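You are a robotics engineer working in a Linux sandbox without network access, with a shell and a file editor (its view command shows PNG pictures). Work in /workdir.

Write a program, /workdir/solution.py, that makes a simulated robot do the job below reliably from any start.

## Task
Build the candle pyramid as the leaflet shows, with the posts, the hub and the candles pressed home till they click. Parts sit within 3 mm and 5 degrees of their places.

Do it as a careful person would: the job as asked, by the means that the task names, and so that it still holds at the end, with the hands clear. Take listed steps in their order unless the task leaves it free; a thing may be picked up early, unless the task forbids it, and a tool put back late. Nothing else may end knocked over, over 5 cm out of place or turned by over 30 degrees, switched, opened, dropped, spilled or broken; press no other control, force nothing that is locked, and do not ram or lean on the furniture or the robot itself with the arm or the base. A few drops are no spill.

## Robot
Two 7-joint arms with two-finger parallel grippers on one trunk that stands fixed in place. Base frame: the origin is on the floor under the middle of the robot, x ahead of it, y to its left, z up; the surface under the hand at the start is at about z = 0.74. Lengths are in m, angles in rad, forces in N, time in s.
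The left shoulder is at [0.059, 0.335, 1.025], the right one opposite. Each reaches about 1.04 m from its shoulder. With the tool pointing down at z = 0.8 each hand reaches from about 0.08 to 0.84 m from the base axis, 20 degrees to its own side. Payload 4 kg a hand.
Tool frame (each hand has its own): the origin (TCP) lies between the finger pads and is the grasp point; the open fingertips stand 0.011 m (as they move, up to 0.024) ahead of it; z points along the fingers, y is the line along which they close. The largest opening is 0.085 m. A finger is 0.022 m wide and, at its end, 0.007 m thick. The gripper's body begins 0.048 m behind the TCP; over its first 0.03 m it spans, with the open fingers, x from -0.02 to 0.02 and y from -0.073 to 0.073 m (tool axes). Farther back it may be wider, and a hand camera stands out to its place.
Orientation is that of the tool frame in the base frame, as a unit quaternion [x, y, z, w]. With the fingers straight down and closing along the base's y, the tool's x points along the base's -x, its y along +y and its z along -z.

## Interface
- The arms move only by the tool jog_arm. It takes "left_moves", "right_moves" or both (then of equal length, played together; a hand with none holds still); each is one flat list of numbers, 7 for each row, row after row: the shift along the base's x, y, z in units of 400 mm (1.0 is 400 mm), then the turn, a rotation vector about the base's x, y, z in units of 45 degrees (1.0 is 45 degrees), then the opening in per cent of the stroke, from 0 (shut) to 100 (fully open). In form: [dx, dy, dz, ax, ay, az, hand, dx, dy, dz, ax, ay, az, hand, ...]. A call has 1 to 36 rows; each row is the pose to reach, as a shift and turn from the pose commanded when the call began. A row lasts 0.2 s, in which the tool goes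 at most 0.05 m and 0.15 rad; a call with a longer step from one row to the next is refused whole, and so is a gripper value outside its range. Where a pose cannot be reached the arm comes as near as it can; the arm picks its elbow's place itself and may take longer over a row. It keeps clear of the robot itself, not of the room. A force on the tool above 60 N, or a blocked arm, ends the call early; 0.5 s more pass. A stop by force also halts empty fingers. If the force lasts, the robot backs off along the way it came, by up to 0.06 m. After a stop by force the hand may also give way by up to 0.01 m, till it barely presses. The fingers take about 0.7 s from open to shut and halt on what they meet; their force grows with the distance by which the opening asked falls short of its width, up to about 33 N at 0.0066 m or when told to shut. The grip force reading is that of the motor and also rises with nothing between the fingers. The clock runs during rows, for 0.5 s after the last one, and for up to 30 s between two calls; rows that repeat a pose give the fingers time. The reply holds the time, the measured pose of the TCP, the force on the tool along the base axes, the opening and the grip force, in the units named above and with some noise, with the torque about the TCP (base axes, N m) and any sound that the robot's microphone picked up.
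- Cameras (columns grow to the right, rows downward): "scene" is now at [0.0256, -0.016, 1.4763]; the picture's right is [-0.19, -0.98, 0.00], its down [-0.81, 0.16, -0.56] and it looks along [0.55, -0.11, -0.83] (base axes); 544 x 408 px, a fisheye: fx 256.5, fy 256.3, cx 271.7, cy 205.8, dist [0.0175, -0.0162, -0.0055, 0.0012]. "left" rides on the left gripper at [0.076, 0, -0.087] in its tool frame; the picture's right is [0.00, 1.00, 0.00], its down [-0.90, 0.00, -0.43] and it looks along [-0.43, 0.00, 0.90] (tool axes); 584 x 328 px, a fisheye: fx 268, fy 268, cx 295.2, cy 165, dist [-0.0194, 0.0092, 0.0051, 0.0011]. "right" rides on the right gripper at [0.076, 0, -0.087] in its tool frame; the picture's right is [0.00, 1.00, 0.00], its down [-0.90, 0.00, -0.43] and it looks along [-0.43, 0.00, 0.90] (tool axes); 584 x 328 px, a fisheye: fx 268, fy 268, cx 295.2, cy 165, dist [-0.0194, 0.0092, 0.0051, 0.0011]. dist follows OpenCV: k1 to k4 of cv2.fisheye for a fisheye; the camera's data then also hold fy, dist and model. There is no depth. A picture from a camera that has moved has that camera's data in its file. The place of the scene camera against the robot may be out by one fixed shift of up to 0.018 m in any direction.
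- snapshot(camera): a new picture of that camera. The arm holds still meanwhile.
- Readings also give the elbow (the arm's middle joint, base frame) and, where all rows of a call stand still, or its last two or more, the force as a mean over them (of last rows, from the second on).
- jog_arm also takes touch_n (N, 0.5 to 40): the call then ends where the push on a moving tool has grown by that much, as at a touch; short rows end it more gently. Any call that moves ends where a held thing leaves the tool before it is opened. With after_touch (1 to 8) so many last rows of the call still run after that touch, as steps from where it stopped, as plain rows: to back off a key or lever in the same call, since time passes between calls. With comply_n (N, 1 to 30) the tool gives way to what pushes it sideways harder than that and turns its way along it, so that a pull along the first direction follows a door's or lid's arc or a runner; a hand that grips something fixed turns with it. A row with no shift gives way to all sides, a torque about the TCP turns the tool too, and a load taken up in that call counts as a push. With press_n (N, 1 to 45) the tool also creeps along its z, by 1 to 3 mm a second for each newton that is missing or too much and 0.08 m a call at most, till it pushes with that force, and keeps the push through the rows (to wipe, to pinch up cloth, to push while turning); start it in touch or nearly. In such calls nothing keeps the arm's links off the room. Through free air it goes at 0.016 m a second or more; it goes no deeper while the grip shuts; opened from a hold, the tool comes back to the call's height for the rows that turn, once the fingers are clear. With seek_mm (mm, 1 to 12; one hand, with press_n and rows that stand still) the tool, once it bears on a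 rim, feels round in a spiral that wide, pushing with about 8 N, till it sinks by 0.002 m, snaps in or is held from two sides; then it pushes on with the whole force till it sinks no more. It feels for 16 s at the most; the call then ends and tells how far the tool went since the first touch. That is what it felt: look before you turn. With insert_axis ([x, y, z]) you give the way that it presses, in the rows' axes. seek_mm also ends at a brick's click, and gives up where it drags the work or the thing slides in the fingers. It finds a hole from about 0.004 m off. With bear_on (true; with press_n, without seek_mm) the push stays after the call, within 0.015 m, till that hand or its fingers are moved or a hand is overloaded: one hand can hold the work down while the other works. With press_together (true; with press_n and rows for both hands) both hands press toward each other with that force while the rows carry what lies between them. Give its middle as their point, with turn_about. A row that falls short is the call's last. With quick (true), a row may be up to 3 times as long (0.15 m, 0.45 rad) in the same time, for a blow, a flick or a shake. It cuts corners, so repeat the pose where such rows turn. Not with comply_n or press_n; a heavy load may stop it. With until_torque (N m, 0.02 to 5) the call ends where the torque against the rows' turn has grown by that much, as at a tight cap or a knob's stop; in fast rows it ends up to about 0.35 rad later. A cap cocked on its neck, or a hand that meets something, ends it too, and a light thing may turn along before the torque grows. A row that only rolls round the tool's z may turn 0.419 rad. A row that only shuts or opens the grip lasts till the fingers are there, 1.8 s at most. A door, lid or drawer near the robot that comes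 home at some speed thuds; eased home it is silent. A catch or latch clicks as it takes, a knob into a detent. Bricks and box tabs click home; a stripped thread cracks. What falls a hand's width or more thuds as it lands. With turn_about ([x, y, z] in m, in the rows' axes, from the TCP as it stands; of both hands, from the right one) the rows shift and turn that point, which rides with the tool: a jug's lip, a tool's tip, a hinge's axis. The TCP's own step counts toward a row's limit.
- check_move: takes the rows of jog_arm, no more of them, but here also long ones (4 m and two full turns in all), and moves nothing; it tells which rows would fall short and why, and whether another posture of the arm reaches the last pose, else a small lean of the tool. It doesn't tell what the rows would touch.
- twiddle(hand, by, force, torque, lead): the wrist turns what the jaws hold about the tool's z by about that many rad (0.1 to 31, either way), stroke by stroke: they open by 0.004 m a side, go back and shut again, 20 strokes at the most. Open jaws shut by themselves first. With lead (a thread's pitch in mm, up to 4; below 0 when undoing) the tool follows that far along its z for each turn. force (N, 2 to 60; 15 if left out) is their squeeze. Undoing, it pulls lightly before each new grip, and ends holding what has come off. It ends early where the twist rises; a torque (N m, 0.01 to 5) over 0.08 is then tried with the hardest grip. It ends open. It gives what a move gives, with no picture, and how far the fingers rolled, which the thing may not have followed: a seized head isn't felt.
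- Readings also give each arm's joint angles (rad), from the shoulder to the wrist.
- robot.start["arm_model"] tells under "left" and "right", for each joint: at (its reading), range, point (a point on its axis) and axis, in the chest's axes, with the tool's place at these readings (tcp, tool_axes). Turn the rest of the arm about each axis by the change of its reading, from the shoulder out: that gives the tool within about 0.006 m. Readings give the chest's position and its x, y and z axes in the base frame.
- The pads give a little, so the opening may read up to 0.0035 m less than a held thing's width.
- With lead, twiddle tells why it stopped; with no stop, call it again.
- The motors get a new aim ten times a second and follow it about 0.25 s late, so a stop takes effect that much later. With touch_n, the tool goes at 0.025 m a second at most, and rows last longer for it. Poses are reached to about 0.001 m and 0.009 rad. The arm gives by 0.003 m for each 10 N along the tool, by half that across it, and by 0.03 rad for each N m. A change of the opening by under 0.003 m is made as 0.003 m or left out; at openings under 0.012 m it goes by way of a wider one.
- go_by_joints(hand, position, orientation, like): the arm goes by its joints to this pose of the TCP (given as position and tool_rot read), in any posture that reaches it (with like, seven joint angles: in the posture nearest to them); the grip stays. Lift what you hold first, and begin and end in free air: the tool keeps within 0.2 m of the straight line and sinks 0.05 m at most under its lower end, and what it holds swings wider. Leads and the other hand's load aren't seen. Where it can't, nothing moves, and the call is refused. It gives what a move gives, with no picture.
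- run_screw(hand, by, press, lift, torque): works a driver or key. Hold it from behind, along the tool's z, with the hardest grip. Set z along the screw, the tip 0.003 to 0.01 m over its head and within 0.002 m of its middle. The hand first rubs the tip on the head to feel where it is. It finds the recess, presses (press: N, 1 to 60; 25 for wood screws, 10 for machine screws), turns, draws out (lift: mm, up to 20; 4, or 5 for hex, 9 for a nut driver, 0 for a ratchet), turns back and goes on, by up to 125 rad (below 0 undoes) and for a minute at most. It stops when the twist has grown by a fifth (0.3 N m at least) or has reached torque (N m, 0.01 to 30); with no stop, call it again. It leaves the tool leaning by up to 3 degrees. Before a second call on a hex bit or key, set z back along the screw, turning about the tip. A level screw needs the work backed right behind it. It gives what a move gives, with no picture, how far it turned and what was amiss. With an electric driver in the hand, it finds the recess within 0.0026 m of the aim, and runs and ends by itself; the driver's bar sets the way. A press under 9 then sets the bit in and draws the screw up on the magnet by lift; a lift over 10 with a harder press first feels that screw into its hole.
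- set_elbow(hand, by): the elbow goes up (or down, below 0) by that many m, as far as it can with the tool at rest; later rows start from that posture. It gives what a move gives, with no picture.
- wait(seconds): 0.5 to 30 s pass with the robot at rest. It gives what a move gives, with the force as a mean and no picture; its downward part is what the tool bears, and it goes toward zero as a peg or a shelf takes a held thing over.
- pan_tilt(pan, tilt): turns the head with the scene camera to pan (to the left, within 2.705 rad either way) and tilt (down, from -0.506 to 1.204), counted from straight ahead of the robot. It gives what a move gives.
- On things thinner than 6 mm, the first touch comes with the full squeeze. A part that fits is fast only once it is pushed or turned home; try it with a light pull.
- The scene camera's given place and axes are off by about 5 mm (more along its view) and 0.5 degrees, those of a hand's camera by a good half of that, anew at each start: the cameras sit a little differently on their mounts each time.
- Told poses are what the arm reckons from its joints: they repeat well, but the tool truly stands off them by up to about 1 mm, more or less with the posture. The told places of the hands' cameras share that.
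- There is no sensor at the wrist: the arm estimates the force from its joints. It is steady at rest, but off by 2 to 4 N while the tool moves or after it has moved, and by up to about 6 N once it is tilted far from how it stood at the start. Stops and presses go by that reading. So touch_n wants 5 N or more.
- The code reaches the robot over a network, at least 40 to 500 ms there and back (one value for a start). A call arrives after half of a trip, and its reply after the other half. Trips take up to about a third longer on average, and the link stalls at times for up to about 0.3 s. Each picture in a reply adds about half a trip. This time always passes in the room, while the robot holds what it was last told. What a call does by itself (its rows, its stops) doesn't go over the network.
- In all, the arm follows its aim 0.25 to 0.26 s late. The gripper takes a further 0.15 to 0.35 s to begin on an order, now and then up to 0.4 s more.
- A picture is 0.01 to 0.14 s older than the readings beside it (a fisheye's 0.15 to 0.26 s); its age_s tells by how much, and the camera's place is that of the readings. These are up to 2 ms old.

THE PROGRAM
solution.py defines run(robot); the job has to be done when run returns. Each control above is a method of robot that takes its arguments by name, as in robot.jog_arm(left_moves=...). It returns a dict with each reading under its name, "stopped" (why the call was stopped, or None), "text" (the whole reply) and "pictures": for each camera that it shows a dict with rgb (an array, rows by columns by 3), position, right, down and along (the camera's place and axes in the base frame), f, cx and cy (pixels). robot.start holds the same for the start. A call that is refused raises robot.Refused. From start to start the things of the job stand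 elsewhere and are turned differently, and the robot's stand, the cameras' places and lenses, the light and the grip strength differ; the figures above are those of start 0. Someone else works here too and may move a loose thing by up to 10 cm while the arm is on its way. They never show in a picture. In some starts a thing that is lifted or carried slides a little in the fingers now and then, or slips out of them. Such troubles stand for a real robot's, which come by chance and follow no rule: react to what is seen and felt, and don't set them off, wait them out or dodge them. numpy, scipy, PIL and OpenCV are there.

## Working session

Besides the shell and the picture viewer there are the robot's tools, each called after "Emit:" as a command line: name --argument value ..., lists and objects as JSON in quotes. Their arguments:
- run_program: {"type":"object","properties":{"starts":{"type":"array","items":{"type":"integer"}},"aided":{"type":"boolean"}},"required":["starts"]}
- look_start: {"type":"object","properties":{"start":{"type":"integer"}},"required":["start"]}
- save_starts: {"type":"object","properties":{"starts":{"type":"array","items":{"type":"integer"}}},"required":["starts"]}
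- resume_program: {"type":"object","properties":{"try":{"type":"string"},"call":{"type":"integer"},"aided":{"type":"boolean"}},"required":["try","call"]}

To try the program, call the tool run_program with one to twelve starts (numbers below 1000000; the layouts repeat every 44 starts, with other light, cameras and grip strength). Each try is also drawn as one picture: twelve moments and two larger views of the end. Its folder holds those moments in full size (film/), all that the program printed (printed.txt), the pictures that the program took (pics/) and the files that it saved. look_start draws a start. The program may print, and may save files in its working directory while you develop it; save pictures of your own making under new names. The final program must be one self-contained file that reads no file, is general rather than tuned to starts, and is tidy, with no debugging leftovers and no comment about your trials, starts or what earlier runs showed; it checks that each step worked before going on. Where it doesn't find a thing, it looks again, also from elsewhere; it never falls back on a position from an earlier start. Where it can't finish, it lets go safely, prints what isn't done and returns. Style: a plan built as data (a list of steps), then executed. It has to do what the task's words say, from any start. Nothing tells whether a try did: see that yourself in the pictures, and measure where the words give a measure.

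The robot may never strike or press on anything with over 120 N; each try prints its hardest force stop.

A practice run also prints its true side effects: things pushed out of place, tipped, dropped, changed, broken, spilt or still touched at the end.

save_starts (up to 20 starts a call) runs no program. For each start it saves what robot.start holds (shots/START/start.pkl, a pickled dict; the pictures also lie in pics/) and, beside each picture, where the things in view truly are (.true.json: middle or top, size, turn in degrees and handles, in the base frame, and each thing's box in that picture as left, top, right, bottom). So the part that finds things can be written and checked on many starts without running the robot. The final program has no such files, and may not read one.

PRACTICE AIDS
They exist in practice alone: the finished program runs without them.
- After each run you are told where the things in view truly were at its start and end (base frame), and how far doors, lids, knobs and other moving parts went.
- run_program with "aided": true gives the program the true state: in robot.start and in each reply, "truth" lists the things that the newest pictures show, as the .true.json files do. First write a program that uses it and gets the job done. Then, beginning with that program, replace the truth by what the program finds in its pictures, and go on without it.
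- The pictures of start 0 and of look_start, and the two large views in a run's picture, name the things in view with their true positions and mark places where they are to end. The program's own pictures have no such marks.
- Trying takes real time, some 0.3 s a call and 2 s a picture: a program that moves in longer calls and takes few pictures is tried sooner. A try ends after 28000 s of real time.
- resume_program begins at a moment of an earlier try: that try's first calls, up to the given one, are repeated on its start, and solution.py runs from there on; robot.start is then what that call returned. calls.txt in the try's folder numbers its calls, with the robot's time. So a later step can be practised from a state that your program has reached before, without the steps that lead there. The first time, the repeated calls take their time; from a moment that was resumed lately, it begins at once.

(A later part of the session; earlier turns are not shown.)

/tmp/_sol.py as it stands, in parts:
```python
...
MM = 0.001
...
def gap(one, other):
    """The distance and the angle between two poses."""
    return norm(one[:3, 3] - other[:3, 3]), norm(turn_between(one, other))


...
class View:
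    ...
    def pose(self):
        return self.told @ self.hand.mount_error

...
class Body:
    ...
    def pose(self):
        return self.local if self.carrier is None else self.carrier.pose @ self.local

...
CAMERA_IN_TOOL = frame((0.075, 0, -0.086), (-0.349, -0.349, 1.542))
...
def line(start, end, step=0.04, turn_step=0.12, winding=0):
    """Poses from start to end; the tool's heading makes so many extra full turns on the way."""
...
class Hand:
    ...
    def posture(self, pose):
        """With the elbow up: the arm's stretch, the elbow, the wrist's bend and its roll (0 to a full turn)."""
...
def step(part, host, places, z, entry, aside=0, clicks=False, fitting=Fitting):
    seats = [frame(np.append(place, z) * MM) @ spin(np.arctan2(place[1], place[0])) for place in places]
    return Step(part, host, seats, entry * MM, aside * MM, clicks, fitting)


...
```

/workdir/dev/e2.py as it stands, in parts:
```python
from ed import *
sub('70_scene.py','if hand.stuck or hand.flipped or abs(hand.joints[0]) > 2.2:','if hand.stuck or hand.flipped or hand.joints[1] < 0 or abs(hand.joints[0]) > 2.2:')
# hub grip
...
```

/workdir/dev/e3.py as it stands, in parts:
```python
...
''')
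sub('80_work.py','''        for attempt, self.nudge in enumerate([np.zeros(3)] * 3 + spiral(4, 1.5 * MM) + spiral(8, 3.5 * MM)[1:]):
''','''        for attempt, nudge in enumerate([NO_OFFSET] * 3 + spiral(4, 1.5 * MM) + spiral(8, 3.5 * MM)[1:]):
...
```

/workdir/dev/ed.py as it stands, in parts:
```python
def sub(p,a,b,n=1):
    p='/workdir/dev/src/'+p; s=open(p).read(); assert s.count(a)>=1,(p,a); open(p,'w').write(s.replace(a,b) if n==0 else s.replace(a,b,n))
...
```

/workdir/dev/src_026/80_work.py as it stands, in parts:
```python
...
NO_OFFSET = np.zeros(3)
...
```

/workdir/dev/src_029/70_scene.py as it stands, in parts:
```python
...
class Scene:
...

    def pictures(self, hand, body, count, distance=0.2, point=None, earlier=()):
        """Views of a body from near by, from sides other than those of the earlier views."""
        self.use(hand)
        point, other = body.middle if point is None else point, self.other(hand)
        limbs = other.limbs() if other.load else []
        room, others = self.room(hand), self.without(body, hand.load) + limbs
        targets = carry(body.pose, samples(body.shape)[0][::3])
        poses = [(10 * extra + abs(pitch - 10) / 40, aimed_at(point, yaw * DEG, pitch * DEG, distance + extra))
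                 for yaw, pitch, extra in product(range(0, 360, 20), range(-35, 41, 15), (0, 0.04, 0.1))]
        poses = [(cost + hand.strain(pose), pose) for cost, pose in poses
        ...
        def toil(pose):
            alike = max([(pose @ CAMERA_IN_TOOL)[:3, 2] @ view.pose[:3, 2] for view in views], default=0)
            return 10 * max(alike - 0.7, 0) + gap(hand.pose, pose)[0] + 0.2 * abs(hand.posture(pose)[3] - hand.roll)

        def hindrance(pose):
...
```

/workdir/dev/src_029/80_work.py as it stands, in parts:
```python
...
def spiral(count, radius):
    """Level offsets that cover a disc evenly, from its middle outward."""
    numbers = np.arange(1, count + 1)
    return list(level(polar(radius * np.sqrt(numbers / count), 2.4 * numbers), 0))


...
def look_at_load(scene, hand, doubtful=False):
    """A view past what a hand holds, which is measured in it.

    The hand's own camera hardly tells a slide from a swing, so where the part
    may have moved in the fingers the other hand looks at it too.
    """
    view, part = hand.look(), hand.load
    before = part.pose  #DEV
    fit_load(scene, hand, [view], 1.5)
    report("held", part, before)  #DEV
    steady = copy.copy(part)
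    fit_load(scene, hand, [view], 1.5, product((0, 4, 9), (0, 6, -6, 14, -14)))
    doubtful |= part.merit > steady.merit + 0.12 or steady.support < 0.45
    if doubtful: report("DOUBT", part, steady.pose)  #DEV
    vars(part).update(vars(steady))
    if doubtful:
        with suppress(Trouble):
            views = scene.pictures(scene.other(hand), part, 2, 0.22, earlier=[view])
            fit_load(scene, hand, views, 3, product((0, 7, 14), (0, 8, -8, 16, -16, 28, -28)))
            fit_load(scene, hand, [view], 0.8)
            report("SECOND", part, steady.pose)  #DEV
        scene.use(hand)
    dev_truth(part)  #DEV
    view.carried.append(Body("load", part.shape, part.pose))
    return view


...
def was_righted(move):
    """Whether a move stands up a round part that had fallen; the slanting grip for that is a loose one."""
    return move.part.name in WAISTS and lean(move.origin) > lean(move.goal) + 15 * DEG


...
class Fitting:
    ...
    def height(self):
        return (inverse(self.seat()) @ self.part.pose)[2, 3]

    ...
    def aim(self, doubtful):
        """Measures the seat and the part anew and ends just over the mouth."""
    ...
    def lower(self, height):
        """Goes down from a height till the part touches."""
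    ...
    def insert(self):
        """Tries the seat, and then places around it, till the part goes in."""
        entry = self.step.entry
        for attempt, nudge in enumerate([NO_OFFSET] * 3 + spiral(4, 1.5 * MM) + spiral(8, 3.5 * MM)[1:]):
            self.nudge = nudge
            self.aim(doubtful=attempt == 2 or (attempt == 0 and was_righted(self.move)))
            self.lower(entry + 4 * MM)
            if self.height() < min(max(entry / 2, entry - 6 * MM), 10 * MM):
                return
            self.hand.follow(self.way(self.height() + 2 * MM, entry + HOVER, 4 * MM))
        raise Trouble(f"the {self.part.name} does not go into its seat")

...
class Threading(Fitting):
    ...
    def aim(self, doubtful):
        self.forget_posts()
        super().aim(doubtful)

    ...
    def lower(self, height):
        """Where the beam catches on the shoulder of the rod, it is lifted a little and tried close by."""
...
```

```bash
cd /workdir/runs; grep -h -E "DOUBT|SECOND" 02[6-9]_*/notes.txt /dev/null | wc -l; for d in 02[7-9]_*; do grep -E -A2 "DOUBT|SECOND" $d/notes.txt | grep -E "DOUBT|SECOND|TRUTH" | sed "s/^/$d /"; done | cut -c1-170 | head -120
```

```text
136
027_start2 [1300|1353|165] DOUBT candle [ 0.1 -0.5 -0.9][0.7 0.  0. ] sup 0.81 0.43 65
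027_start2 [1314|1368|166] SECOND candle [ 0.2 -0.8 -1.5][1.6 0.1 0. ] sup 0.77 0.40 69
027_start26 [1603|1762|248] DOUBT vane [ 0.  -0.  -0.1][-0.  -0.1  0. ] sup 0.77 0.53 158
027_start26 [1618|1780|249] SECOND vane [-0.1 -0.1  0.5][-0.6  0.3 -0.1] sup 0.77 0.56 143
027_start27 [1283|1415|222] DOUBT candle [ 2.8  8.3 -5.3][11.4 -3.8  0. ] sup 0.65 0.57 85
027_start27 [1296|1431|223] SECOND candle [-0.  -0.1 -0. ][-0.8  0.4 -0. ] sup 0.76 0.50 78
027_start27 [1905|2086|307] DOUBT vane [ 0.2 -0.1  0.9][-2.5 -5.1  0.1] sup 0.88 0.50 52
027_start27 [1921|2104|308] SECOND vane [-0.1 -0.  -0.6][-0.2  0.6 -0.1] sup 0.87 0.39 42
027_start27 [2295|2459|386] DOUBT vane [ 0.3 -0.1  1. ][-2.6 -5.2  0. ] sup 0.92 0.57 52
027_start27 [2310|2475|387] SECOND vane [ 0.  -0.1  0.4][-0.8 -0.4 -0.2] sup 0.90 0.48 42
027_start30 [1440|1509|191] DOUBT vane [-0.   0.   0.3][ 0.7  0.5 -0. ] sup 0.82 0.60 156
027_start30 [1454|1525|192] SECOND vane [0.1 0.  0. ][-0.1 -0.3 -0.1] sup 0.84 0.61 155
027_start30 [1965|2246|439] DOUBT vane [-0.1  0.3 -0.2][-1.7 -0.3 -1.4] sup 0.86 0.80 140
027_start30 [1965|2246|439] TRUTH vane [-0.9 -1.2  0.8] yaw -32.00 -29 tilt 39 36.80
027_start31 [1803|1875|261] DOUBT vane [ 1.2  0.9 -4.9][ -7.3 -11.2   3.5] sup 0.17 0.05 138
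027_start31 [1818|1893|263] SECOND vane [ -2.    0.2 -12.6][ 8.7 13.7 -4.2] sup 0.16 0.05 154
027_start32 [1240|1299|155] DOUBT candle [ 3.3 10.8 -9.3][11.8 -3.6  0. ] sup 0.74 0.53 76
027_start32 [1262|1324|156] SECOND candle [-0.4 -0.9  0.8][-1.8  0.6 -0. ] sup 0.73 0.51 66
027_start32 [1278|1340|156] DOUBT candle [ 1.2  2.7 -2.7][ 1.3 -0.6  0. ] sup 0.77 0.52 72
027_start32 [1294|1357|158] SECOND candle [-0.4 -1.4  1.3][-0.6  0.3 -0. ] sup 0.76 0.52 66
028_start10 [1480|2038|217] DOUBT vane [-0.2  0.4 -0.6][-1.8  0.1 -0. ] sup 0.75 0.38 78
028_start10 [1493|2053|218] SECOND vane [-0.7 -0.7  0.5][ 2.5 -0.3 -0.2] sup 0.78 0.32 54
028_start13 [1995|2679|371] DOUBT vane [-0.4  2.8 -4.8][13.3  1.4 -0.1] sup 0.78 0.28 42
028_start13 [2016|2704|372] SECOND vane [-0.1 -0.2  1.8][-0.8  0.3  0.4] sup 0.58 0.23 41
028_start13 [2029|2717|372] DOUBT vane [ 0.2 -0.4 -1.6][-14.   -1.3  -0.2] sup 0.81 0.33 58
028_start13 [2057|2750|374] SECOND vane [ 0.3 -1.4  0.1][ 0.1 -0.4 -0. ] sup 0.77 0.31 42
028_start14 [1041|1503|162] DOUBT candle [ 4.4 -9.  -7.9][-10.   -4.9  -0.1] sup 0.69 0.55 77
028_start14 [1054|1523|164] SECOND candle [-0.2  0.4  0.3][-0.5 -0.3 -0. ] sup 0.62 0.44 77
028_start14 [1170|1682|192] DOUBT candle [-0.5 -1.1  0.3][-3.7  1.3  0. ] sup 0.78 0.46 77
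028_start14 [1183|1698|193] SECOND candle [-0.1 -0.2  0.1][-0.5  0.1  0. ] sup 0.70 0.43 77
028_start27 [1124|1613|155] DOUBT candle [-0.   0.   0.1][ 0.  -0.1  0. ] sup 0.83 0.53 63
028_start27 [1140|1633|156] SECOND candle [ 0.4  0.1 -0.5][-0.   0.4 -0. ] sup 0.81 0.53 64
028_start27 [1473|2087|238] DOUBT candle [ 4.6 10.1 -7. ][ 8.2 -3.7  0.1] sup 0.76 0.58 82
028_start27 [1494|2110|239] SECOND candle [ 0.2  0.4 -0.1][ 1.2 -0.5  0. ] sup 0.74 0.43 78
028_start27 [1517|2136|239] DOUBT candle [ 5.3 12.5 -8.7][13.  -5.6 -0.1] sup 0.70 0.57 83
028_start27 [1537|2159|241] SECOND candle [-0.2 -0.3  0.3][ 0.7 -0.  -0.1] sup 0.73 0.49 78
028_start27 [1560|2185|241] DOUBT candle [ 5.5 12.9 -9. ][13.2 -5.5  0.1] sup 0.74 0.57 78
028_start27 [1583|2210|243] SECOND candle [-0.3 -0.8  0.6][ 0.5 -0.3  0. ] sup 0.71 0.47 78
028_start6 [862|1327|134] DOUBT candle [ 0.1  0.  -0.1][-0.  0. -0.] sup 0.87 0.53 63
028_start6 [877|1345|135] SECOND candle [-0.3 -0.1  0.5][ 0.2 -0.5 -0. ] sup 0.87 0.51 63
028_start6 [1605|2193|224] DOUBT vane [0.1 0.  0.9][ 5.8 -7.2  0.2] sup 0.86 0.57 52
028_start6 [1624|2215|226] SECOND vane [ 0.1 -0.1  2.2][ 0.6 -1.   0.2] sup 0.80 0.48 43
028_start6 [1640|2233|226] DOUBT vane [-0.1  0.  -3.1][ 3.7 -4.8  0.1] sup 0.88 0.53 52
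028_start6 [1660|2256|227] SECOND vane [-0.1 -0.1 -1.7][-0.4  0.5 -0.1] sup 0.76 0.40 43
028_start7 [932|1689|294] DOUBT candle [-1.3 -0.2  1.7][-0.2  1.8  0. ] sup 0.86 0.46 65
028_start7 [946|1708|295] SECOND candle [-1.4 -0.2  1.7][-0.2  1.9  0. ] sup 0.86 0.46 65
028_start7 [1744|2616|393] DOUBT vane [-0.1 -0.3 -0. ][-2.3  1.  -0.1] sup 0.77 0.49 107
028_start7 [1744|2616|393] TRUTH vane [-0.7 -0.5  1.1] yaw -112.00 -112 tilt 3 0.49
028_start8 [1368|1980|210] DOUBT candle [-0.5 -3.8 -4.8][-3.5  0.3  0. ] sup 0.71 0.48 80
028_start8 [1383|1997|211] SECOND candle [0.1 1.2 2. ][-1.9  0.4  0. ] sup 0.69 0.49 63
028_start8 [1553|2162|219] DOUBT hub [-0.2 -0.2  0. ][-0.9  0.6 -0.2] sup 0.77 0.61 208
028_start8 [1568|2180|220] SECOND hub [-0.4 -0.2  0.2][-1.2  0.8 -0.3] sup 0.80 0.63 208
028_start9 [456|874|111] DOUBT tree [ 0.  0. -0.][ 0. -0. -0.] sup 0.72 0.21 108
028_start9 [470|893|111] SECOND tree [ 0.2  0.1 -0.4][-0.4  0.9  0. ] sup 0.69 0.20 106
028_start9 [1500|2051|234] DOUBT candle [-0.1 -0.2 -0.6][-1.   0.8 -0. ] sup 0.76 0.44 64
028_start9 [1515|2068|234] SECOND candle [ 0.1  0.1 -0.1][-0.   0.1 -0. ] sup 0.74 0.44 64
029_start16 [932|1079|108] DOUBT candle [3.1 0.4 0.7][ 0.5 -3.7 -0. ] sup 0.78 0.44 66
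029_start16 [948|1096|109] SECOND candle [ 0.1  0.1 -0.7][ 0.  1. -0.] sup 0.72 0.42 69
029_start16 [966|1116|110] DOUBT candle [4.3 0.5 1. ][ 0.5 -4.6 -0. ] sup 0.82 0.58 67
029_start16 [982|1136|111] SECOND candle [ 0.4 -0.1  2.1][ 0.3 -3.4 -0. ] sup 0.73 0.52 64
029_start44 [948|1076|119] DOUBT candle [ 0.1  0.  -0.2][-0.1  0.2  0. ] sup 0.80 0.49 76
029_start44 [964|1093|120] SECOND candle [-0.3 -0.1  0.4][ 0.  -0.3  0. ] sup 0.78 0.49 75
029_start44 [1155|1290|135] DOUBT candle [-0.2 -0.6 -0.1][-2.   0.6  0. ] sup 0.80 0.56 80
029_start44 [1170|1308|136] SECOND candle [0.6 1.6 1.1][ 1.7 -0.9 -0.1] sup 0.84 0.58 68
029_start44 [2140|2390|293] DOUBT vane [-0.4 -0.5 -0.5][-4.9  4.1  1.5] sup 0.86 0.74 190
029_start44 [2160|2411|294] SECOND vane [-0.5 -0.5 -0.6][-4.8  4.2  1.5] sup 0.87 0.75 190
029_start44 [2350|2683|393] DOUBT vane [  0.2   1.2 -10.4][5.6 0.9 0.1] sup 0.86 0.24 43
029_start44 [2373|2708|395] SECOND vane [-0.4 -0.1  0.4][ 0.3  0.6 -0.4] sup 0.81 0.22 41
029_start44 [2390|2724|395] DOUBT vane [ 0.1  0.1 -0.7][-10.3  -1.9  -0.3] sup 0.87 0.43 50
029_start44 [2416|2753|399] SECOND vane [-0.2 -0.1  0.6][-0.1  0.2 -0.2] sup 0.78 0.30 42
029_start47 [1222|1407|169] DOUBT candle [-6.  11.2 -5.7][12.9  7.1  0. ] sup 0.69 0.58 83
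029_start47 [1239|1429|170] SECOND candle [-3.1  6.1 -1.5][1.1 0.3 0.1] sup 0.67 0.46 79
029_start47 [1252|1443|171] DOUBT candle [-6.4 10.6 -8.4][11.8  7.  -0.1] sup 0.70 0.58 73
029_start47 [1270|1465|172] SECOND candle [-3.8  6.2  2.1][ 6.7  4.2 -0.1] sup 0.73 0.47 78
029_start47 [1285|1481|173] DOUBT candle [-0.   0.3 -8.7][2. 1. 0.] sup 0.69 0.59 82
029_start47 [1310|1508|173] SECOND candle [ -3.9   6.6 -17.2][8.  4.7 0. ] sup 0.78 0.67 88
029_start47 [1330|1531|174] DOUBT candle [-17.6   5.   -6. ][ 3.9 13.9 -0.2] sup 0.52 0.09 10
029_start47 [1344|1547|175] SECOND candle [-20.5   5.5   5.9][ 4.1 15.1 -0.1] sup 0.42 0.00 6
029_start47 [1364|1573|176] DOUBT candle [20.9 -5.7  2.4][ -4.3 -16.    0. ] sup 0.66 0.48 36
029_start47 [1377|1589|177] SECOND candle [ 1.1 -0.5 -1.8][0.  0.4 0. ] sup 0.28 0.17 49
029_start47 [1404|1618|178] DOUBT candle [-7.8 13.4  3.2][11.8  6.7  0. ] sup 0.71 0.62 88
029_start47 [1422|1638|178] SECOND candle [-0.9  2.  -2. ][-0.7 -0.9  0.1] sup 0.56 0.46 87
029_start47 [1566|1789|203] DOUBT candle [0.3 1.8 0.4][ 3.7 -0.8  0. ] sup 0.79 0.54 76
029_start47 [1583|1810|204] SECOND candle [-0.1  0.3 -0. ][-0.2  0.3  0.1] sup 0.81 0.54 73
029_start49 [516|620|69] DOUBT tree [ 0. -0. -0.][-0.  0.  0.] sup 0.62 0.22 106
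029_start49 [530|634|70] SECOND tree [ 0.3 -0.  -0.4][0.1 1.2 0.1] sup 0.61 0.21 106
029_start49 [2289|2558|314] DOUBT vane [  2.6 -17.  -14.9][ -6.9   7.5 -10.3] sup 0.78 0.60 58
029_start49 [2303|2577|315] SECOND vane [ 0.4 -0.3  0.1][ 0.3 -0.  -0.2] sup 0.66 0.46 37
029_start57 [795|950|114] DOUBT candle [-10.9  -2.3   2.7][-2.1 11.1 -0.1] sup 0.82 0.46 63
029_start57 [808|967|115] SECOND candle [-0.   0.  -0.1][-0.1 -0.1 -0. ] sup 0.68 0.43 77
029_start57 [1489|1704|228] DOUBT vane [ 0.1 -0.4  1. ][-5.4  0.6  0.6] sup 0.87 0.54 52
029_start57 [1510|1728|229] SECOND vane [ 0.3  0.1 -0.4][ 0.3 -0.1  0.8] sup 0.85 0.53 43
029_start57 [1526|1746|230] DOUBT vane [-0.  -0.3  0.9][-6.1  0.8 -0.1] sup 0.89 0.57 44
029_start57 [1547|1771|231] SECOND vane [-0.1 -0.   0.2][ 0.8  0.2 -0.1] sup 0.77 0.50 35
029_start61 [294|368|46] DOUBT spindle [  0.    0.6 -18.2][ 0.3 -0.1 -0.3] sup 0.78 0.36 423
029_start61 [308|390|48] SECOND spindle [  0.4   0.9 -19. ][ 0.3 -0.  -0.3] sup 0.80 0.37 422
029_start61 [1418|1732|287] DOUBT candle [ 0.1  0.  -0.1][-0.1  0.1  0. ] sup 0.75 0.49 64
029_start61 [1434|1751|288] SECOND candle [0.  0.  0.2][ 0.2 -0.2  0. ] sup 0.75 0.49 64
029_start62 [1066|1163|123] DOUBT candle [ 5.6 -2.5  0.7][-2.3 -5.1  0. ] sup 0.78 0.57 69
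029_start62 [1080|1182|124] SECOND candle [-0.5  0.2  0.8][-0.4 -0.6  0. ] sup 0.70 0.46 67
029_start62 [1978|2217|285] DOUBT vane [ 1.2  1.3 -4.1][ -7.3 -11.5   3.3] sup 0.21 0.08 144
029_start62 [1992|2233|286] SECOND vane [-1.1 -1.3 -0. ][-6.  -7.8  5.1] sup 0.31 0.23 132
029_start65 [319|360|41] DOUBT spindle [-0.1  0.   0. ][0.  0.1 0.1] sup 0.63 0.38 331
029_start65 [336|385|43] SECOND spindle [ 0.1 -0.  -0.1][-0.   0.   0.3] sup 0.63 0.38 331
029_start65 [1602|1645|186] DOUBT candle [  8.3 -10.9  -8.4][-11.2  -8.5   0. ] sup 0.69 0.65 85
029_start65 [1616|1662|187] SECOND candle [ 0.8 -0.7 -0.3][ 0.5 -0.  -0.1] sup 0.67 0.44 77
029_start65 [1622|1667|187] TRUTH candle [-0.2  0.7  0.9] yaw 159.00 -100 tilt 0 1.21
029_start65 [1625|1671|187] DOUBT candle [  7.8 -10.5  -8.2][-11.1  -8.2   0. ] sup 0.71 0.64 70
029_start65 [1639|1688|188] SECOND candle [ 0.8 -1.1  0.1][-2.7 -1.8  0. ] sup 0.62 0.48 67
029_start65 [1645|1693|188] TRUTH candle [-1.  -0.   0.8] yaw 159.00 -100 tilt 2 2.39
```

```bash
cd /workdir/dev; python3 - <<'E'
from ed import *
sub('70_scene.py','''    def pictures(self, hand, body, count, distance=0.2, point=None, earlier=()):
        """Views of a body from near by, from sides other than those of the earlier views."""''','''    def pictures(self, hand, body, count, distance=0.2, point=None, earlier=(), along=NO_OFFSET):
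        """Views of a body from near by, unlike the earlier views, and if possible along a given line."""''')
sub('70_scene.py','''            alike = max([(pose @ CAMERA_IN_TOOL)[:3, 2] @ view.pose[:3, 2] for view in views], default=0)
            return 10 * max(alike - 0.7, 0) + gap(hand.pose, pose)[0] + 0.2 * abs(hand.posture(pose)[3] - hand.roll)
''','''            gaze = (pose @ CAMERA_IN_TOOL)[:3, 2]
            alike = max([gaze @ view.pose[:3, 2] for view in views], default=0)
            trip = gap(hand.pose, pose)[0] + 0.2 * abs(hand.posture(pose)[3] - hand.roll)
            return 10 * max(alike - 0.7, 0) + trip - 4 * abs(gaze @ along)
''')
sub('80_work.py','''part, 2, 0.22, earlier=[view])''','''part, 2, 0.22, earlier=[view], along=hand.pose[:3, 1])''')
sub('80_work.py','''        entry = self.step.entry
        for attempt, nudge in enumerate([NO_OFFSET] * 3 + spiral(4, 1.5 * MM) + spiral(8, 3.5 * MM)[1:]):
            self.nudge = nudge
            self.aim(doubtful=attempt == 2 or (attempt == 0 and was_righted(self.move)))
            self.lower(entry + 4 * MM)
            if self.height() < min(max(entry / 2, entry - 6 * MM), 10 * MM):
                return
''','''        entry, doubtful = self.step.entry, was_righted(self.move)
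        for attempt, nudge in enumerate([NO_OFFSET] * 3 + spiral(4, 1.5 * MM) + spiral(8, 3.5 * MM)[1:]):
            self.nudge = nudge
            self.aim(doubtful)
            self.lower(entry + 4 * MM)
            passed_by = self.height() < -6 * MM
            if not passed_by and self.height() < min(max(entry / 2, entry - 6 * MM), 10 * MM):
                return
            doubtful = passed_by or attempt == 1
''')
E
cat src/20_shapes.py src/25_parts.py src/27_gripper.py src/29_colours.py src/60_room.py
```

```text
# ---------------------------------------------------------------- shapes

MAT, PALE, BROWN, BRASS, RED, GREEN, WHITE, BLACK, HOLE = range(9)


def circle(radius, at=(0, 0), step=2.0):
    count = int(np.clip(2 * np.pi * radius / step, 16, 160))
    return polar(radius, np.arange(count) * 2 * np.pi / count) + at


def rectangle(x0, x1, y0, y1):
    return np.array([(x0, y0), (x1, y0), (x1, y1), (x0, y1)], float)


def between(a, b, step):
    """Points spread evenly over a line, without its ends."""
    count = max(1, int(round(norm(b - a) / step)))
    return a + (b - a) * ((np.arange(count) + 0.5) / count)[:, None]


def level(points, z):
    return np.column_stack([points, np.broadcast_to(z, len(points))])


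class Shape:
    """A rigid thing, drawn in millimetres from turned profiles and prisms."""

    def __init__(self, step=2.0):
        self.step = step
        self.edges = np.zeros((0, 17))   # point, tangent, two face normals, way out, colour, is a hole
        self.flanks = np.zeros((0, 7))   # axis x, y; radius, z; normal r, z; colour
        self.cones = np.zeros((0, 6))    # axis x, y; z0, z1; r0, r1
        self.blocks = []                 # planes of convex blocks
        self.corners = np.zeros((0, 3))  # their corners
        self.skin = np.zeros((0, 3))     # points all over its surface
        self.tones = np.zeros(0, int)    # their colours
        self.middle, self.radius = np.zeros(3), 0.0

    def _edge(self, points, tangent, one, other, colour, out=None):
        way = unit(one + other) if out is None else out
        columns = (points * MM, tangent, one, other, way, [colour, out is not None])
        rows = np.hstack([np.broadcast_to(c, (len(points), np.shape(c)[-1])) for c in columns])
        self.edges = np.vstack([self.edges, rows])

    def _cover(self, points, colour):
        skin, tones = np.vstack([self.skin, points * MM]), np.append(self.tones, [colour] * len(points))
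        keep = np.unique(np.rint(skin / (4 * MM)), axis=0, return_index=True)[1]
        self.skin, self.tones = skin[keep], tones[keep]
        self.middle, self.radius = (skin.min(0) + skin.max(0)) / 2, norm(np.ptp(skin, axis=0)) / 2

    def turned(self, profile, colour, at=(0, 0), under=True):
        """A solid of revolution; profile holds (radius, z) from the foot upward."""
        outline = np.array([(0, profile[0][1])] + list(profile) + [(0, profile[-1][1])], float)
        ways = unit(np.diff(outline, axis=0))
        normals = ways[:, ::-1] * (1, -1)
        for i, (radius, z) in enumerate(outline[1:-1]):
            bend = ways[i, 0] * ways[i + 1, 1] - ways[i, 1] * ways[i + 1, 0]
            if bend > 0.05 and radius > 1 and (under or i):
                ring = circle(radius, step=self.step)
                out = level(unit(ring), 0)
                one, other = (out * n[0] + UP * n[1] for n in normals[i:i + 2])
                self._edge(level(ring + at, z), np.cross(UP, out), one, other, colour)
        for a, b, normal in zip(outline[:-1], outline[1:], normals):
            if b[1] > a[1]:
                self.cones = np.vstack([self.cones, np.array([*at, a[1], b[1], a[0], b[0]]) * MM])
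                rows = [[*np.multiply([*at, *p], MM), *normal, colour] for p in between(a, b, self.step)]
                self.flanks = np.vstack([self.flanks, rows])
            for radius, z in np.vstack([a, between(a, b, 6)]):
                self._cover(level(circle(radius, at, 6), z), colour)
        return self

    def ball(self, radius, z, colour, span=70):
        angles = np.linspace(-span, span, 11) * DEG
        return self.turned(polar(radius, angles) + (0, z), colour)

    def prism(self, outline, z0, z1, colour, pose=np.eye(4), foot=None):
        """A convex outline (anticlockwise) raised from z0 to z1; foot is another outline at z0."""
        low = carry(pose, level(outline if foot is None else foot, z0))
        high = carry(pose, level(outline, z1))
        axis = pose[:3, 2]
        sides = unit(np.cross(np.roll(low, -1, 0) - low, high - low))
        for i, side in enumerate(sides):
            j = (i + 1) % len(low)
            for a, b, other in ((low[i], low[j], -axis), (high[i], high[j], axis), (low[j], high[j], sides[j])):
                self._edge(between(a, b, self.step), unit(b - a), side, other, colour)
            spacing = 2.5 * self.step
            pairs = zip(between(low[i], low[j], spacing), between(high[i], high[j], spacing))
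            self._cover(np.vstack([np.vstack([a, between(a, b, spacing), b, between(b, high.mean(0), spacing)])
                                   for a, b in pairs] + [low[i], high[i]]), colour)
        normals = np.vstack([sides, -axis, axis])
        through = np.vstack([low, low[0], high[0]]) * MM
        self.blocks.append(level(normals, (normals * through).sum(1)))
        self.corners = np.vstack([self.corners, low * MM, high * MM])
        return self

    def hole(self, outline, z, colour=HOLE):
        """The mouth of a hole in a level face."""
        for a, b in zip(outline, np.roll(outline, -1, 0)):
            way = np.append(unit(b - a), 0)
            self._edge(level(between(a, b, 1.5), z), way, UP, UP, colour, np.cross(way, UP))
        return self

    def outline(self, eye):
        """The edges that face the eye: point, tangent, way out, colour, and whether it is a boundary."""
        e = self.edges
        sight = unit(eye - e[:, :3])
        one, other = (sight * e[:, 6:9]).sum(1), (sight * e[:, 9:12]).sum(1)
        front, back = np.maximum(one, other), np.minimum(one, other)
        is_hole = e[:, 16] > 0
        sharp = (e[:, 6:9] * e[:, 9:12]).sum(1) < 0.5
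        keep = np.where(is_hole, front > 0.25, (front > 0) & ((back <= 0) | (sharp & (back > 0.2))))
        lift = np.where(is_hole[:, None], e[:, 6:9], e[:, 12:15])
        parts = [np.column_stack([e[:, :6], e[:, 12:16], is_hole | (back <= 0), lift])[keep]]
        f = self.flanks
        flat = eye[:2] - f[:, :2]
        cosine = (f[:, 2] - f[:, 5] / f[:, 4] * (eye[2] - f[:, 3])) / (norm(flat) + 1e-9)
        keep = np.abs(cosine) < 0.95
        f, flat, cosine = f[keep], flat[keep], cosine[keep]
        for side in (1, -1):
            out = level(polar(1.0, np.arctan2(flat[:, 1], flat[:, 0]) + side * np.arccos(cosine)), 0)
            point = level(f[:, :2], f[:, 3]) + out * f[:, 2:3]
            normal = out * f[:, 4:5] + UP * f[:, 5:6]
            tangent = UP * f[:, 4:5] - out * f[:, 5:6]
            parts.append(np.column_stack([point, tangent, normal, f[:, 6], np.ones(len(f)), normal]))
        return np.vstack(parts)

    def may_hide(self, points, eye):
        """Which lines from the eye to the points come near this shape (both in its own frame)."""
        rays, middle = points - eye, self.middle - eye
        t = np.clip(rays @ middle / (rays * rays).sum(-1), 0, 1)
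        return norm(rays * t[..., None] - middle) < self.radius + 2 * MM

    def hides(self, points, eye):
        """Which of the points this shape hides from the eye."""
        hidden = np.zeros(len(points), bool)
        ray = eye - points
        for planes in self.blocks:
            height = points @ planes[:, :3].T - planes[:, 3]
            rate = ray @ planes[:, :3].T
            t = -height / np.where(np.abs(rate) < 1e-9, 1e-9, rate)
            enter = np.where(rate < 0, t, 0).max(1).clip(0)
            hidden |= enter < np.where(rate >= 0, t, 1).min(1).clip(None, 1)
        if len(self.cones):
            x, y, z0, z1, r0, r1 = self.cones.T
            rise = np.where(np.abs(ray[:, 2:]) < 1e-9, 1e-9, ray[:, 2:])
            ta, tb = (z0 - points[:, 2:]) / rise, (z1 - points[:, 2:]) / rise
            first, last = np.minimum(ta, tb).clip(0), np.maximum(ta, tb).clip(None, 1)
            slope = (r1 - r0) / (z1 - z0)
            px, py, pr = points[:, :1] - x, points[:, 1:2] - y, r0 + slope * (points[:, 2:] - z0)
            a = ray[:, :1] ** 2 + ray[:, 1:2] ** 2 - (slope * rise) ** 2
            b = px * ray[:, :1] + py * ray[:, 1:2] - pr * slope * rise
            c = px ** 2 + py ** 2 - pr ** 2
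            nearest = np.clip(-b / np.maximum(a, 1e-12), first, last)
            inside = np.min([(a * t + 2 * b) * t + c for t in (first, last, nearest)], 0) < 0
            hidden |= (inside & (first < last)).any(1)
        return hidden


# ---------------------------------------------------------------- the kit

POST_SEATS = [(68, 0), (-68, 0)]
CUP_SEATS = polar(78, np.array([54, 126, 234, 306]) * DEG)
RING_SEATS = polar(31, np.array([30, 150, 270]) * DEG)
RACK_HOLES = {"spindle": (60, -60), "post": (40, 95, -40, -95)}     # along the long rack, either way round
VANE_RADIUS = 28
BLADE_ROLL = 30.3 * DEG
BASE_TOP = 24
STAGE_TOP = 26
HUB_TOP = 18.2
SWEEP = 0.117       # how far the vanes reach out over the base


def base_shape():
    shape = Shape(4).turned([(100, 0), (100, 16.5), (98.3, 20.5), (95.5, 23), (92, BASE_TOP)], BROWN)
    shape.step = 2
    shape.hole(circle(3.9), BASE_TOP)
    for at in POST_SEATS:
        shape.hole(circle(5.1, at), BASE_TOP)
    for at in CUP_SEATS:
        shape.turned([(14.5, BASE_TOP), (14.5, 26.5), (10.6, 26.5), (10.6, 37.5)], BRASS, at, under=False)
        shape.hole(circle(7.3, at), 37.5)
    return shape


def spindle_shape():
    shape = Shape().turned([(1.5, 0), (3.5, 3), (3.5, 20)], BRASS)
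    shape.turned([(46.7, 20), (46.7, STAGE_TOP)], PALE)
    shape.turned([(6.5, STAGE_TOP), (6.5, 120), (3.8, 124.5)], PALE, under=False)
    shape.turned([(3.8, 124.5), (3.8, 190.5), (2.8, 191), (2.8, 198.5), (1, 203)], BRASS, under=False)
    for at in RING_SEATS:
        shape.turned([(13.8, STAGE_TOP), (13.8, 32)], PALE, at, under=False).hole(circle(10.7, at), 32, PALE)
    return shape


def snowman_shape():
    shape = Shape().turned([(8.5, 0), (10, 2), (10, 8)], PALE)
    shape.ball(11.5, 17.7, WHITE).ball(9, 34.2, WHITE).ball(7, 47.4, WHITE, 55)
    shape.turned([(6.6, 41), (6.6, 44)], RED)
    return shape.turned([(8.3, 52.7), (8.3, 54.2), (4.9, 54.2), (4.9, 63)], BLACK)


def tree_shape():
    shape = Shape().turned([(8.5, 0), (10, 2), (10, 8)], PALE)
    tiers = [(12, 8.2), (5.7, 21.2), (10.4, 21.2), (5, 34), (8.2, 34), (4.3, 47), (6.2, 47), (0.5, 60.4)]
    return shape.turned(tiers, GREEN)


def post_shape():
    return Shape().turned([(3.5, 0), (5, 1.5), (5, 13), (10, 13), (10, 29), (6.8, 36), (9.4, 52), (7.2, 126.5),
                           (10, 132.5), (10, 148.2), (4, 148.2), (4, 161), (1.5, 165)], PALE)


def beam_shape():
    shape = Shape(3).prism(rectangle(-85, 85, -13, 13), 0, 12, BROWN)
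    for at in POST_SEATS + [(0, 0)]:
        shape.hole(circle(4.6, at), 12)
    return shape


def candle_shape():
    return Shape().turned([(5.3, 0), (6.9, 2), (6.9, 65.3), (1.8, 74)], RED)


def hub_shape():
    shape = Shape().turned([(37.6, 0), (37.6, HUB_TOP)], BROWN)
    shape.turned([(7.6, HUB_TOP), (7.6, 33), (1, 36)], BRASS, under=False)
    mouth = level(rectangle(VANE_RADIUS - 3.6, VANE_RADIUS + 3.6, -3.6, 3.6), 0)
    for k in range(6):
        shape.hole(carry(spin(k * 60 * DEG), mouth)[:, :2], HUB_TOP)
    return shape


def vane_shape():
    """Its origin is where the peg leaves the root block; the blade points along x."""
    shape = Shape(1.5).prism(rectangle(-5.8, 28, -5.9, 5.9), 0, 11.8, PALE)
    square = rectangle(-3.4, 3.4, -3.4, 3.4)
    shape.prism(square, -11.7, 0, PALE).prism(square, -13.7, -11.7, PALE, foot=square * 0.65)
    half = [(24.7, 9.3), (81.4, 20.5), (84.6, 19.1), (87.4, 16.3), (88.4, 12.8)]
    blade = np.array([(x, -y) for x, y in half] + half[::-1])
    return shape.prism(blade, -1, 1, PALE, frame((0, 0, 5.8), (BLADE_ROLL, 0, 0)))


def pyramid_shape():
    """The room that the finished pyramid takes up, wherever its vanes stand."""
    shape = Shape().turned([(SWEEP / MM, 205), (SWEEP / MM, 233)], PALE)
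    return shape.prism(rectangle(-85, 85, -13, 13), 0, 176, PALE).turned([(85, 0), (85, 100)], PALE)


def rack_shape(length, width, height=18):
    return Shape(3).prism(rectangle(-length / 2, length / 2, -width / 2, width / 2), 0, height, PALE)


def leaflet_shape():
    """A folded card; its origin is the middle of its front foot, and it leans back along x."""
    shape = Shape(6).prism(rectangle(0, 1, -211, 211), 0, 303, WHITE, spin(29.4 * DEG, 1))
    return shape.prism(rectangle(0, 193, -211, 211), 0, 1, WHITE)


# ---------------------------------------------------------------- the gripper, in its tool frame

FULL_OPENING = 0.085
TIP_CLOSED = 24 * MM


@lru_cache(maxsize=None)
def finger_shape(opening_mm):
    """Both fingers and the palm."""
    gap_side = opening_mm / 2
    tip = np.sqrt(57.15 ** 2 - (gap_side - 4.9) ** 2) - 33
    pad = np.array([(0, 0), (0, -38), (14, -38), (14, -9), (7.5, 0)]) + (gap_side, tip)
    links = np.array([(gap_side + 1, tip - 37), (6, -75), (72, -88), (gap_side + 36, tip - 44)])
    across = frame(rotvec=np.ones(3) * 120 * DEG / np.sqrt(3))
    shape = Shape(50)
    for side in (across, spin(np.pi) @ across):
        shape.prism(pad, -11, 11, BLACK, side).prism(links, -19, 19, BLACK, side)
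    return shape.prism(np.array([(-22, -48), (-40, -70), (-40, -90), (40, -90), (40, -70), (22, -48)]),
                       -20, 20, BLACK, across)


@lru_cache(maxsize=None)
def forearm_shape():
    return Shape(50).prism(circle(55, step=50), 0, 310, BLACK)


@lru_cache(maxsize=None)
def wrist_shape():
    """What lies behind the palm: housing, cameras and wrist."""
    octagon = polar(1.08, (np.arange(8) + 0.5) * 45 * DEG)
    shape = Shape(50).prism(octagon * 39, -150, -80, BLACK).prism(octagon * 50, -360, -150, BLACK)
    shape.prism(rectangle(30, 100, -17, 17), -122, -80, BLACK)
    shape.prism(rectangle(-60, -30, -24, 24), -128, -86, BLACK)
    return shape.prism(rectangle(-75, 75, -48, 48), -186, -148, BLACK)


# ---------------------------------------------------------------- colours

# Each row: colour, weight, then mean and deviation of warmth, greenness and lightness against the mat.
COLOUR_TABLE = np.array([
    (MAT, 2.85, 0.00, 0.00, -0.03, 0.035, 0.021, 0.22),
    (MAT, 0.02, 0.17, -0.01, -0.89, 0.055, 0.048, 0.66),
    (MAT, 0.13, -0.00, 0.05, -1.00, 0.050, 0.034, 0.34),
    (PALE, 0.47, 0.60, -0.13, 0.38, 0.078, 0.022, 0.26),
    (PALE, 0.29, 0.80, -0.10, -0.08, 0.097, 0.025, 0.27),
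    (PALE, 0.68, 0.46, -0.15, 0.73, 0.071, 0.020, 0.20),
    (PALE, 0.07, 0.74, -0.05, -0.87, 0.35, 0.045, 0.50),
    (BROWN, 0.06, 1.04, -0.28, -1.34, 0.45, 0.13, 0.51),
    (BROWN, 0.82, 0.90, -0.31, 0.05, 0.13, 0.024, 0.21),
    (BROWN, 0.11, 1.20, -0.29, -0.68, 0.14, 0.036, 0.39),
    (BRASS, 0.12, 1.42, 0.12, -0.29, 0.15, 0.061, 0.34),
    (BRASS, 0.15, 2.01, 0.24, -0.96, 0.26, 0.11, 0.35),
    (BRASS, 0.13, 1.00, 0.02, 0.22, 0.17, 0.053, 0.32),
    (BRASS, 0.10, 1.68, -0.19, -1.54, 0.42, 0.20, 0.41),
    (RED, 0.20, 1.04, -0.35, -0.32, 0.32, 0.16, 0.47),
    (RED, 0.30, 1.81, -0.79, -0.98, 0.25, 0.15, 0.36),
    (GREEN, 0.11, -0.12, 0.52, -1.02, 0.072, 0.065, 0.28),
    (GREEN, 0.03, 0.19, 0.17, -0.58, 0.17, 0.13, 0.50),
    (GREEN, 0.25, -0.07, 0.37, -0.53, 0.051, 0.072, 0.26),
    (WHITE, 0.06, 0.34, -0.20, -0.10, 0.14, 0.083, 0.30),
    (WHITE, 0.44, 0.19, -0.19, 0.56, 0.041, 0.023, 0.24),
    (BLACK, 0.13, 0.19, -0.19, -2.00, 0.11, 0.050, 0.30),
    (BLACK, 0.41, 0.15, -0.20, -1.14, 0.078, 0.038, 0.34),
    (BLACK, 0.06, 0.42, -0.18, -0.67, 0.36, 0.039, 0.46),
])
TINT_LOW, TINT_STEP, TINT_CELLS = np.array([-1.0, -1.6, -3.0]), np.array([0.04, 0.025, 0.2]), (90, 100, 24)


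def tints(rgb):
    """Warmth, greenness and lightness of each pixel, counted from those of the mat."""
    red, green, blue = np.log(rgb + 6).transpose(2, 0, 1)
    tint = np.stack([red - blue, green - (red + blue) / 2, (red + green + blue) / 3], -1)
    some = tint[::4, ::4].reshape(-1, 3)
    mat = some[(np.abs(some - (-0.2, 0.2, 4.6)) < (0.22, 0.09, 0.8)).all(1)]
    return tint - (np.median(mat, 0) if len(mat) > 50 else (-0.2, 0.2, 4.6))


@lru_cache(maxsize=None)
def colour_lookup():
    cells = np.indices(TINT_CELLS).reshape(3, -1).T * TINT_STEP + TINT_LOW
    density = np.zeros((8, len(cells)))
    for colour, weight, *numbers in COLOUR_TABLE:
        mean, deviation = np.reshape(numbers, (2, 3))
        density[int(colour)] += weight / deviation.prod() * (1 + norm((cells - mean) / deviation) ** 2 / 8) ** -5.5
    return (255 * density / (density.sum(0) + 0.01)).astype(np.uint8)


def colour_chances(rgb):
    """For each colour a picture of how likely the pixels are to have it, from 0 to 255."""
    cells = np.rint((tints(rgb) - TINT_LOW) / TINT_STEP).astype(int)
    return np.take(colour_lookup(), np.ravel_multi_index(cells.transpose(2, 0, 1), TINT_CELLS, mode="clip"), 1)


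# ---------------------------------------------------------------- keeping clear

WIDE_BERTH = 22 * MM    # the room that a travelling hand leaves to things, where it can


@lru_cache(maxsize=None)
def hand_hull(opening_mm):
    """The planes of the hand's blocks, ten to a block and the two pads first, and its corners."""
    fingers, wrist = finger_shape(opening_mm), wrist_shape()
    blocks = fingers.blocks[0:4:2] + fingers.blocks[1:4:2] + fingers.blocks[4:] + wrist.blocks
    planes = np.vstack([np.resize(planes, (10, 4)) for planes in blocks]) * (1, 1, 1, -1)
    return planes.astype(np.float32), np.vstack([fingers.corners, wrist.corners])


class Room:
    """The things that a hand has to keep clear of."""

    def __init__(self, bodies, floor):
        points = np.vstack([body.points() for body in bodies])
        self.columns = np.ascontiguousarray(level(points, 1).T, np.float32)
        self.tree = cKDTree(points)
        self.floor = floor

    def clearance(self, pose, opening):
        """The room left at the finger pads, at the rest of the hand, and above the table."""
        planes, corners = hand_hull(round(opening / MM))
        local = inverse(pose).astype(np.float32) @ self.columns
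        near = local[:, (np.abs(local[0] - 0.01) < 0.115) & (np.abs(local[1]) < 0.1) & (local[2] < 0.05) & (local[2] > -0.39)]
        gaps = (planes @ near).reshape(len(planes) // 10, 10, -1).max(1).min(1, initial=0.05)
        return gaps[:2].min(), gaps[2:].min(), (corners @ pose[2, :3]).min() + pose[2, 3] - self.floor

    def crowding(self, pose, opening):
        """A cost for how tightly the hand stands at its work."""
        pads, rest, table = self.clearance(pose, opening)
        if pads < 1 * MM or rest < 4 * MM or table < 0.5 * MM:
            return np.inf
        return 2 * max(1 - pads / (6 * MM), 0) ** 2 + 3 * max(1 - rest / (25 * MM), 0) ** 2

    def worst(self, poses, opening):
        cost = 0
        for pose in poses:
            cost = max(cost, self.crowding(pose, opening)) if np.isfinite(cost) else cost
        return cost

    def leeway(self, hand, pose):
        """The least room left around a hand and its load."""
        least = min(self.clearance(pose, hand.grip if hand.load is None else hand.opening))
        if hand.load is None:
            return least
        points = carry(pose @ hand.load.local, hand.load.shape.skin[::2])
        nearest = self.tree.query(points, distance_upper_bound=0.05)[0].min() - 2 * MM
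        return min(least, nearest, points[:, 2].min() - self.floor)

    def route(self, hand, goal, margin=WIDE_BERTH):
        """Poses that take a hand to a goal, over and around what stands in the way; None if there are none."""
        start = hand.pose
        ends = [(end, self.leeway(hand, end) - 2 * MM) for end in (start, goal)]

        def is_clear(poses):
            for pose in poses[2::3] + poses[1::3] + poses[::3]:
                allowed = [room + 0.1 * norm(pose[:2, 3] - end[:2, 3]) + 0.005 * gap(pose, end)[1] for end, room in ends]
                if self.leeway(hand, pose) < min(margin, *allowed):
                    return False
            return True

        def exits(end):
            inward, tilt = unit((hand.shoulder - end[:3, 3]) * (1, 1, 0)), np.cross(-UP, end[:3, 2])
            across = np.cross(UP, inward)
            shifts = [0 * UP, -unit(end[:3, 2] * (1, 1, 0)) * 0.06, inward * 0.07, inward * 0.17]
            tilts = [0 * UP, -0.7 * tilt]
            if margin < WIDE_BERTH:
                shifts += [inward * -0.05]
            if margin < WIDE_BERTH or hand.posture(end)[0] > FULL_REACH - 0.06:
                shifts += [across * 0.08, across * -0.08]
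                tilts += [across * 0.2, across * 0.45]
            poses = [frame(end[:3, 3] + shift + UP * rise, tilt) @ placed(end, 0 * UP)
                     for rise, shift, tilt in product((0, 0.04, 0.09, 0.15, 0.22, 0.3), shifts, tilts)]
            return [pose for pose in poses if hand.reaches(pose) or gap(pose, end)[0] + gap(pose, end)[1] < MM]

        ups, overs = exits(start), exits(goal)
        can_leave = lru_cache(None)(lambda i: is_clear(line(start, ups[i], 0.012)))
        can_enter = lru_cache(None)(lambda j: is_clear(line(overs[j], goal, 0.012)))
        lengths = [(norm(np.diff([p[:3, 3] for p in (start, up, over, goal)], axis=0)) @ (1, 1.3, 1), i, j)
                   for i, up in enumerate(ups) for j, over in enumerate(overs)]
        for _, i, j in sorted(lengths):
            if can_leave(i) and can_enter(j):
                up, over = ups[i], overs[j]
                for winding in (0, 1, -1):
                    way = line(start, up, 0.03) + [up] + line(up, over, winding=winding) + [over] + line(over, goal, 0.03)
                    if hand.can_follow(way):
                        if is_clear(line(up, over, 0.02, 0.1, winding)):
                            return way
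                        break
        return None
```

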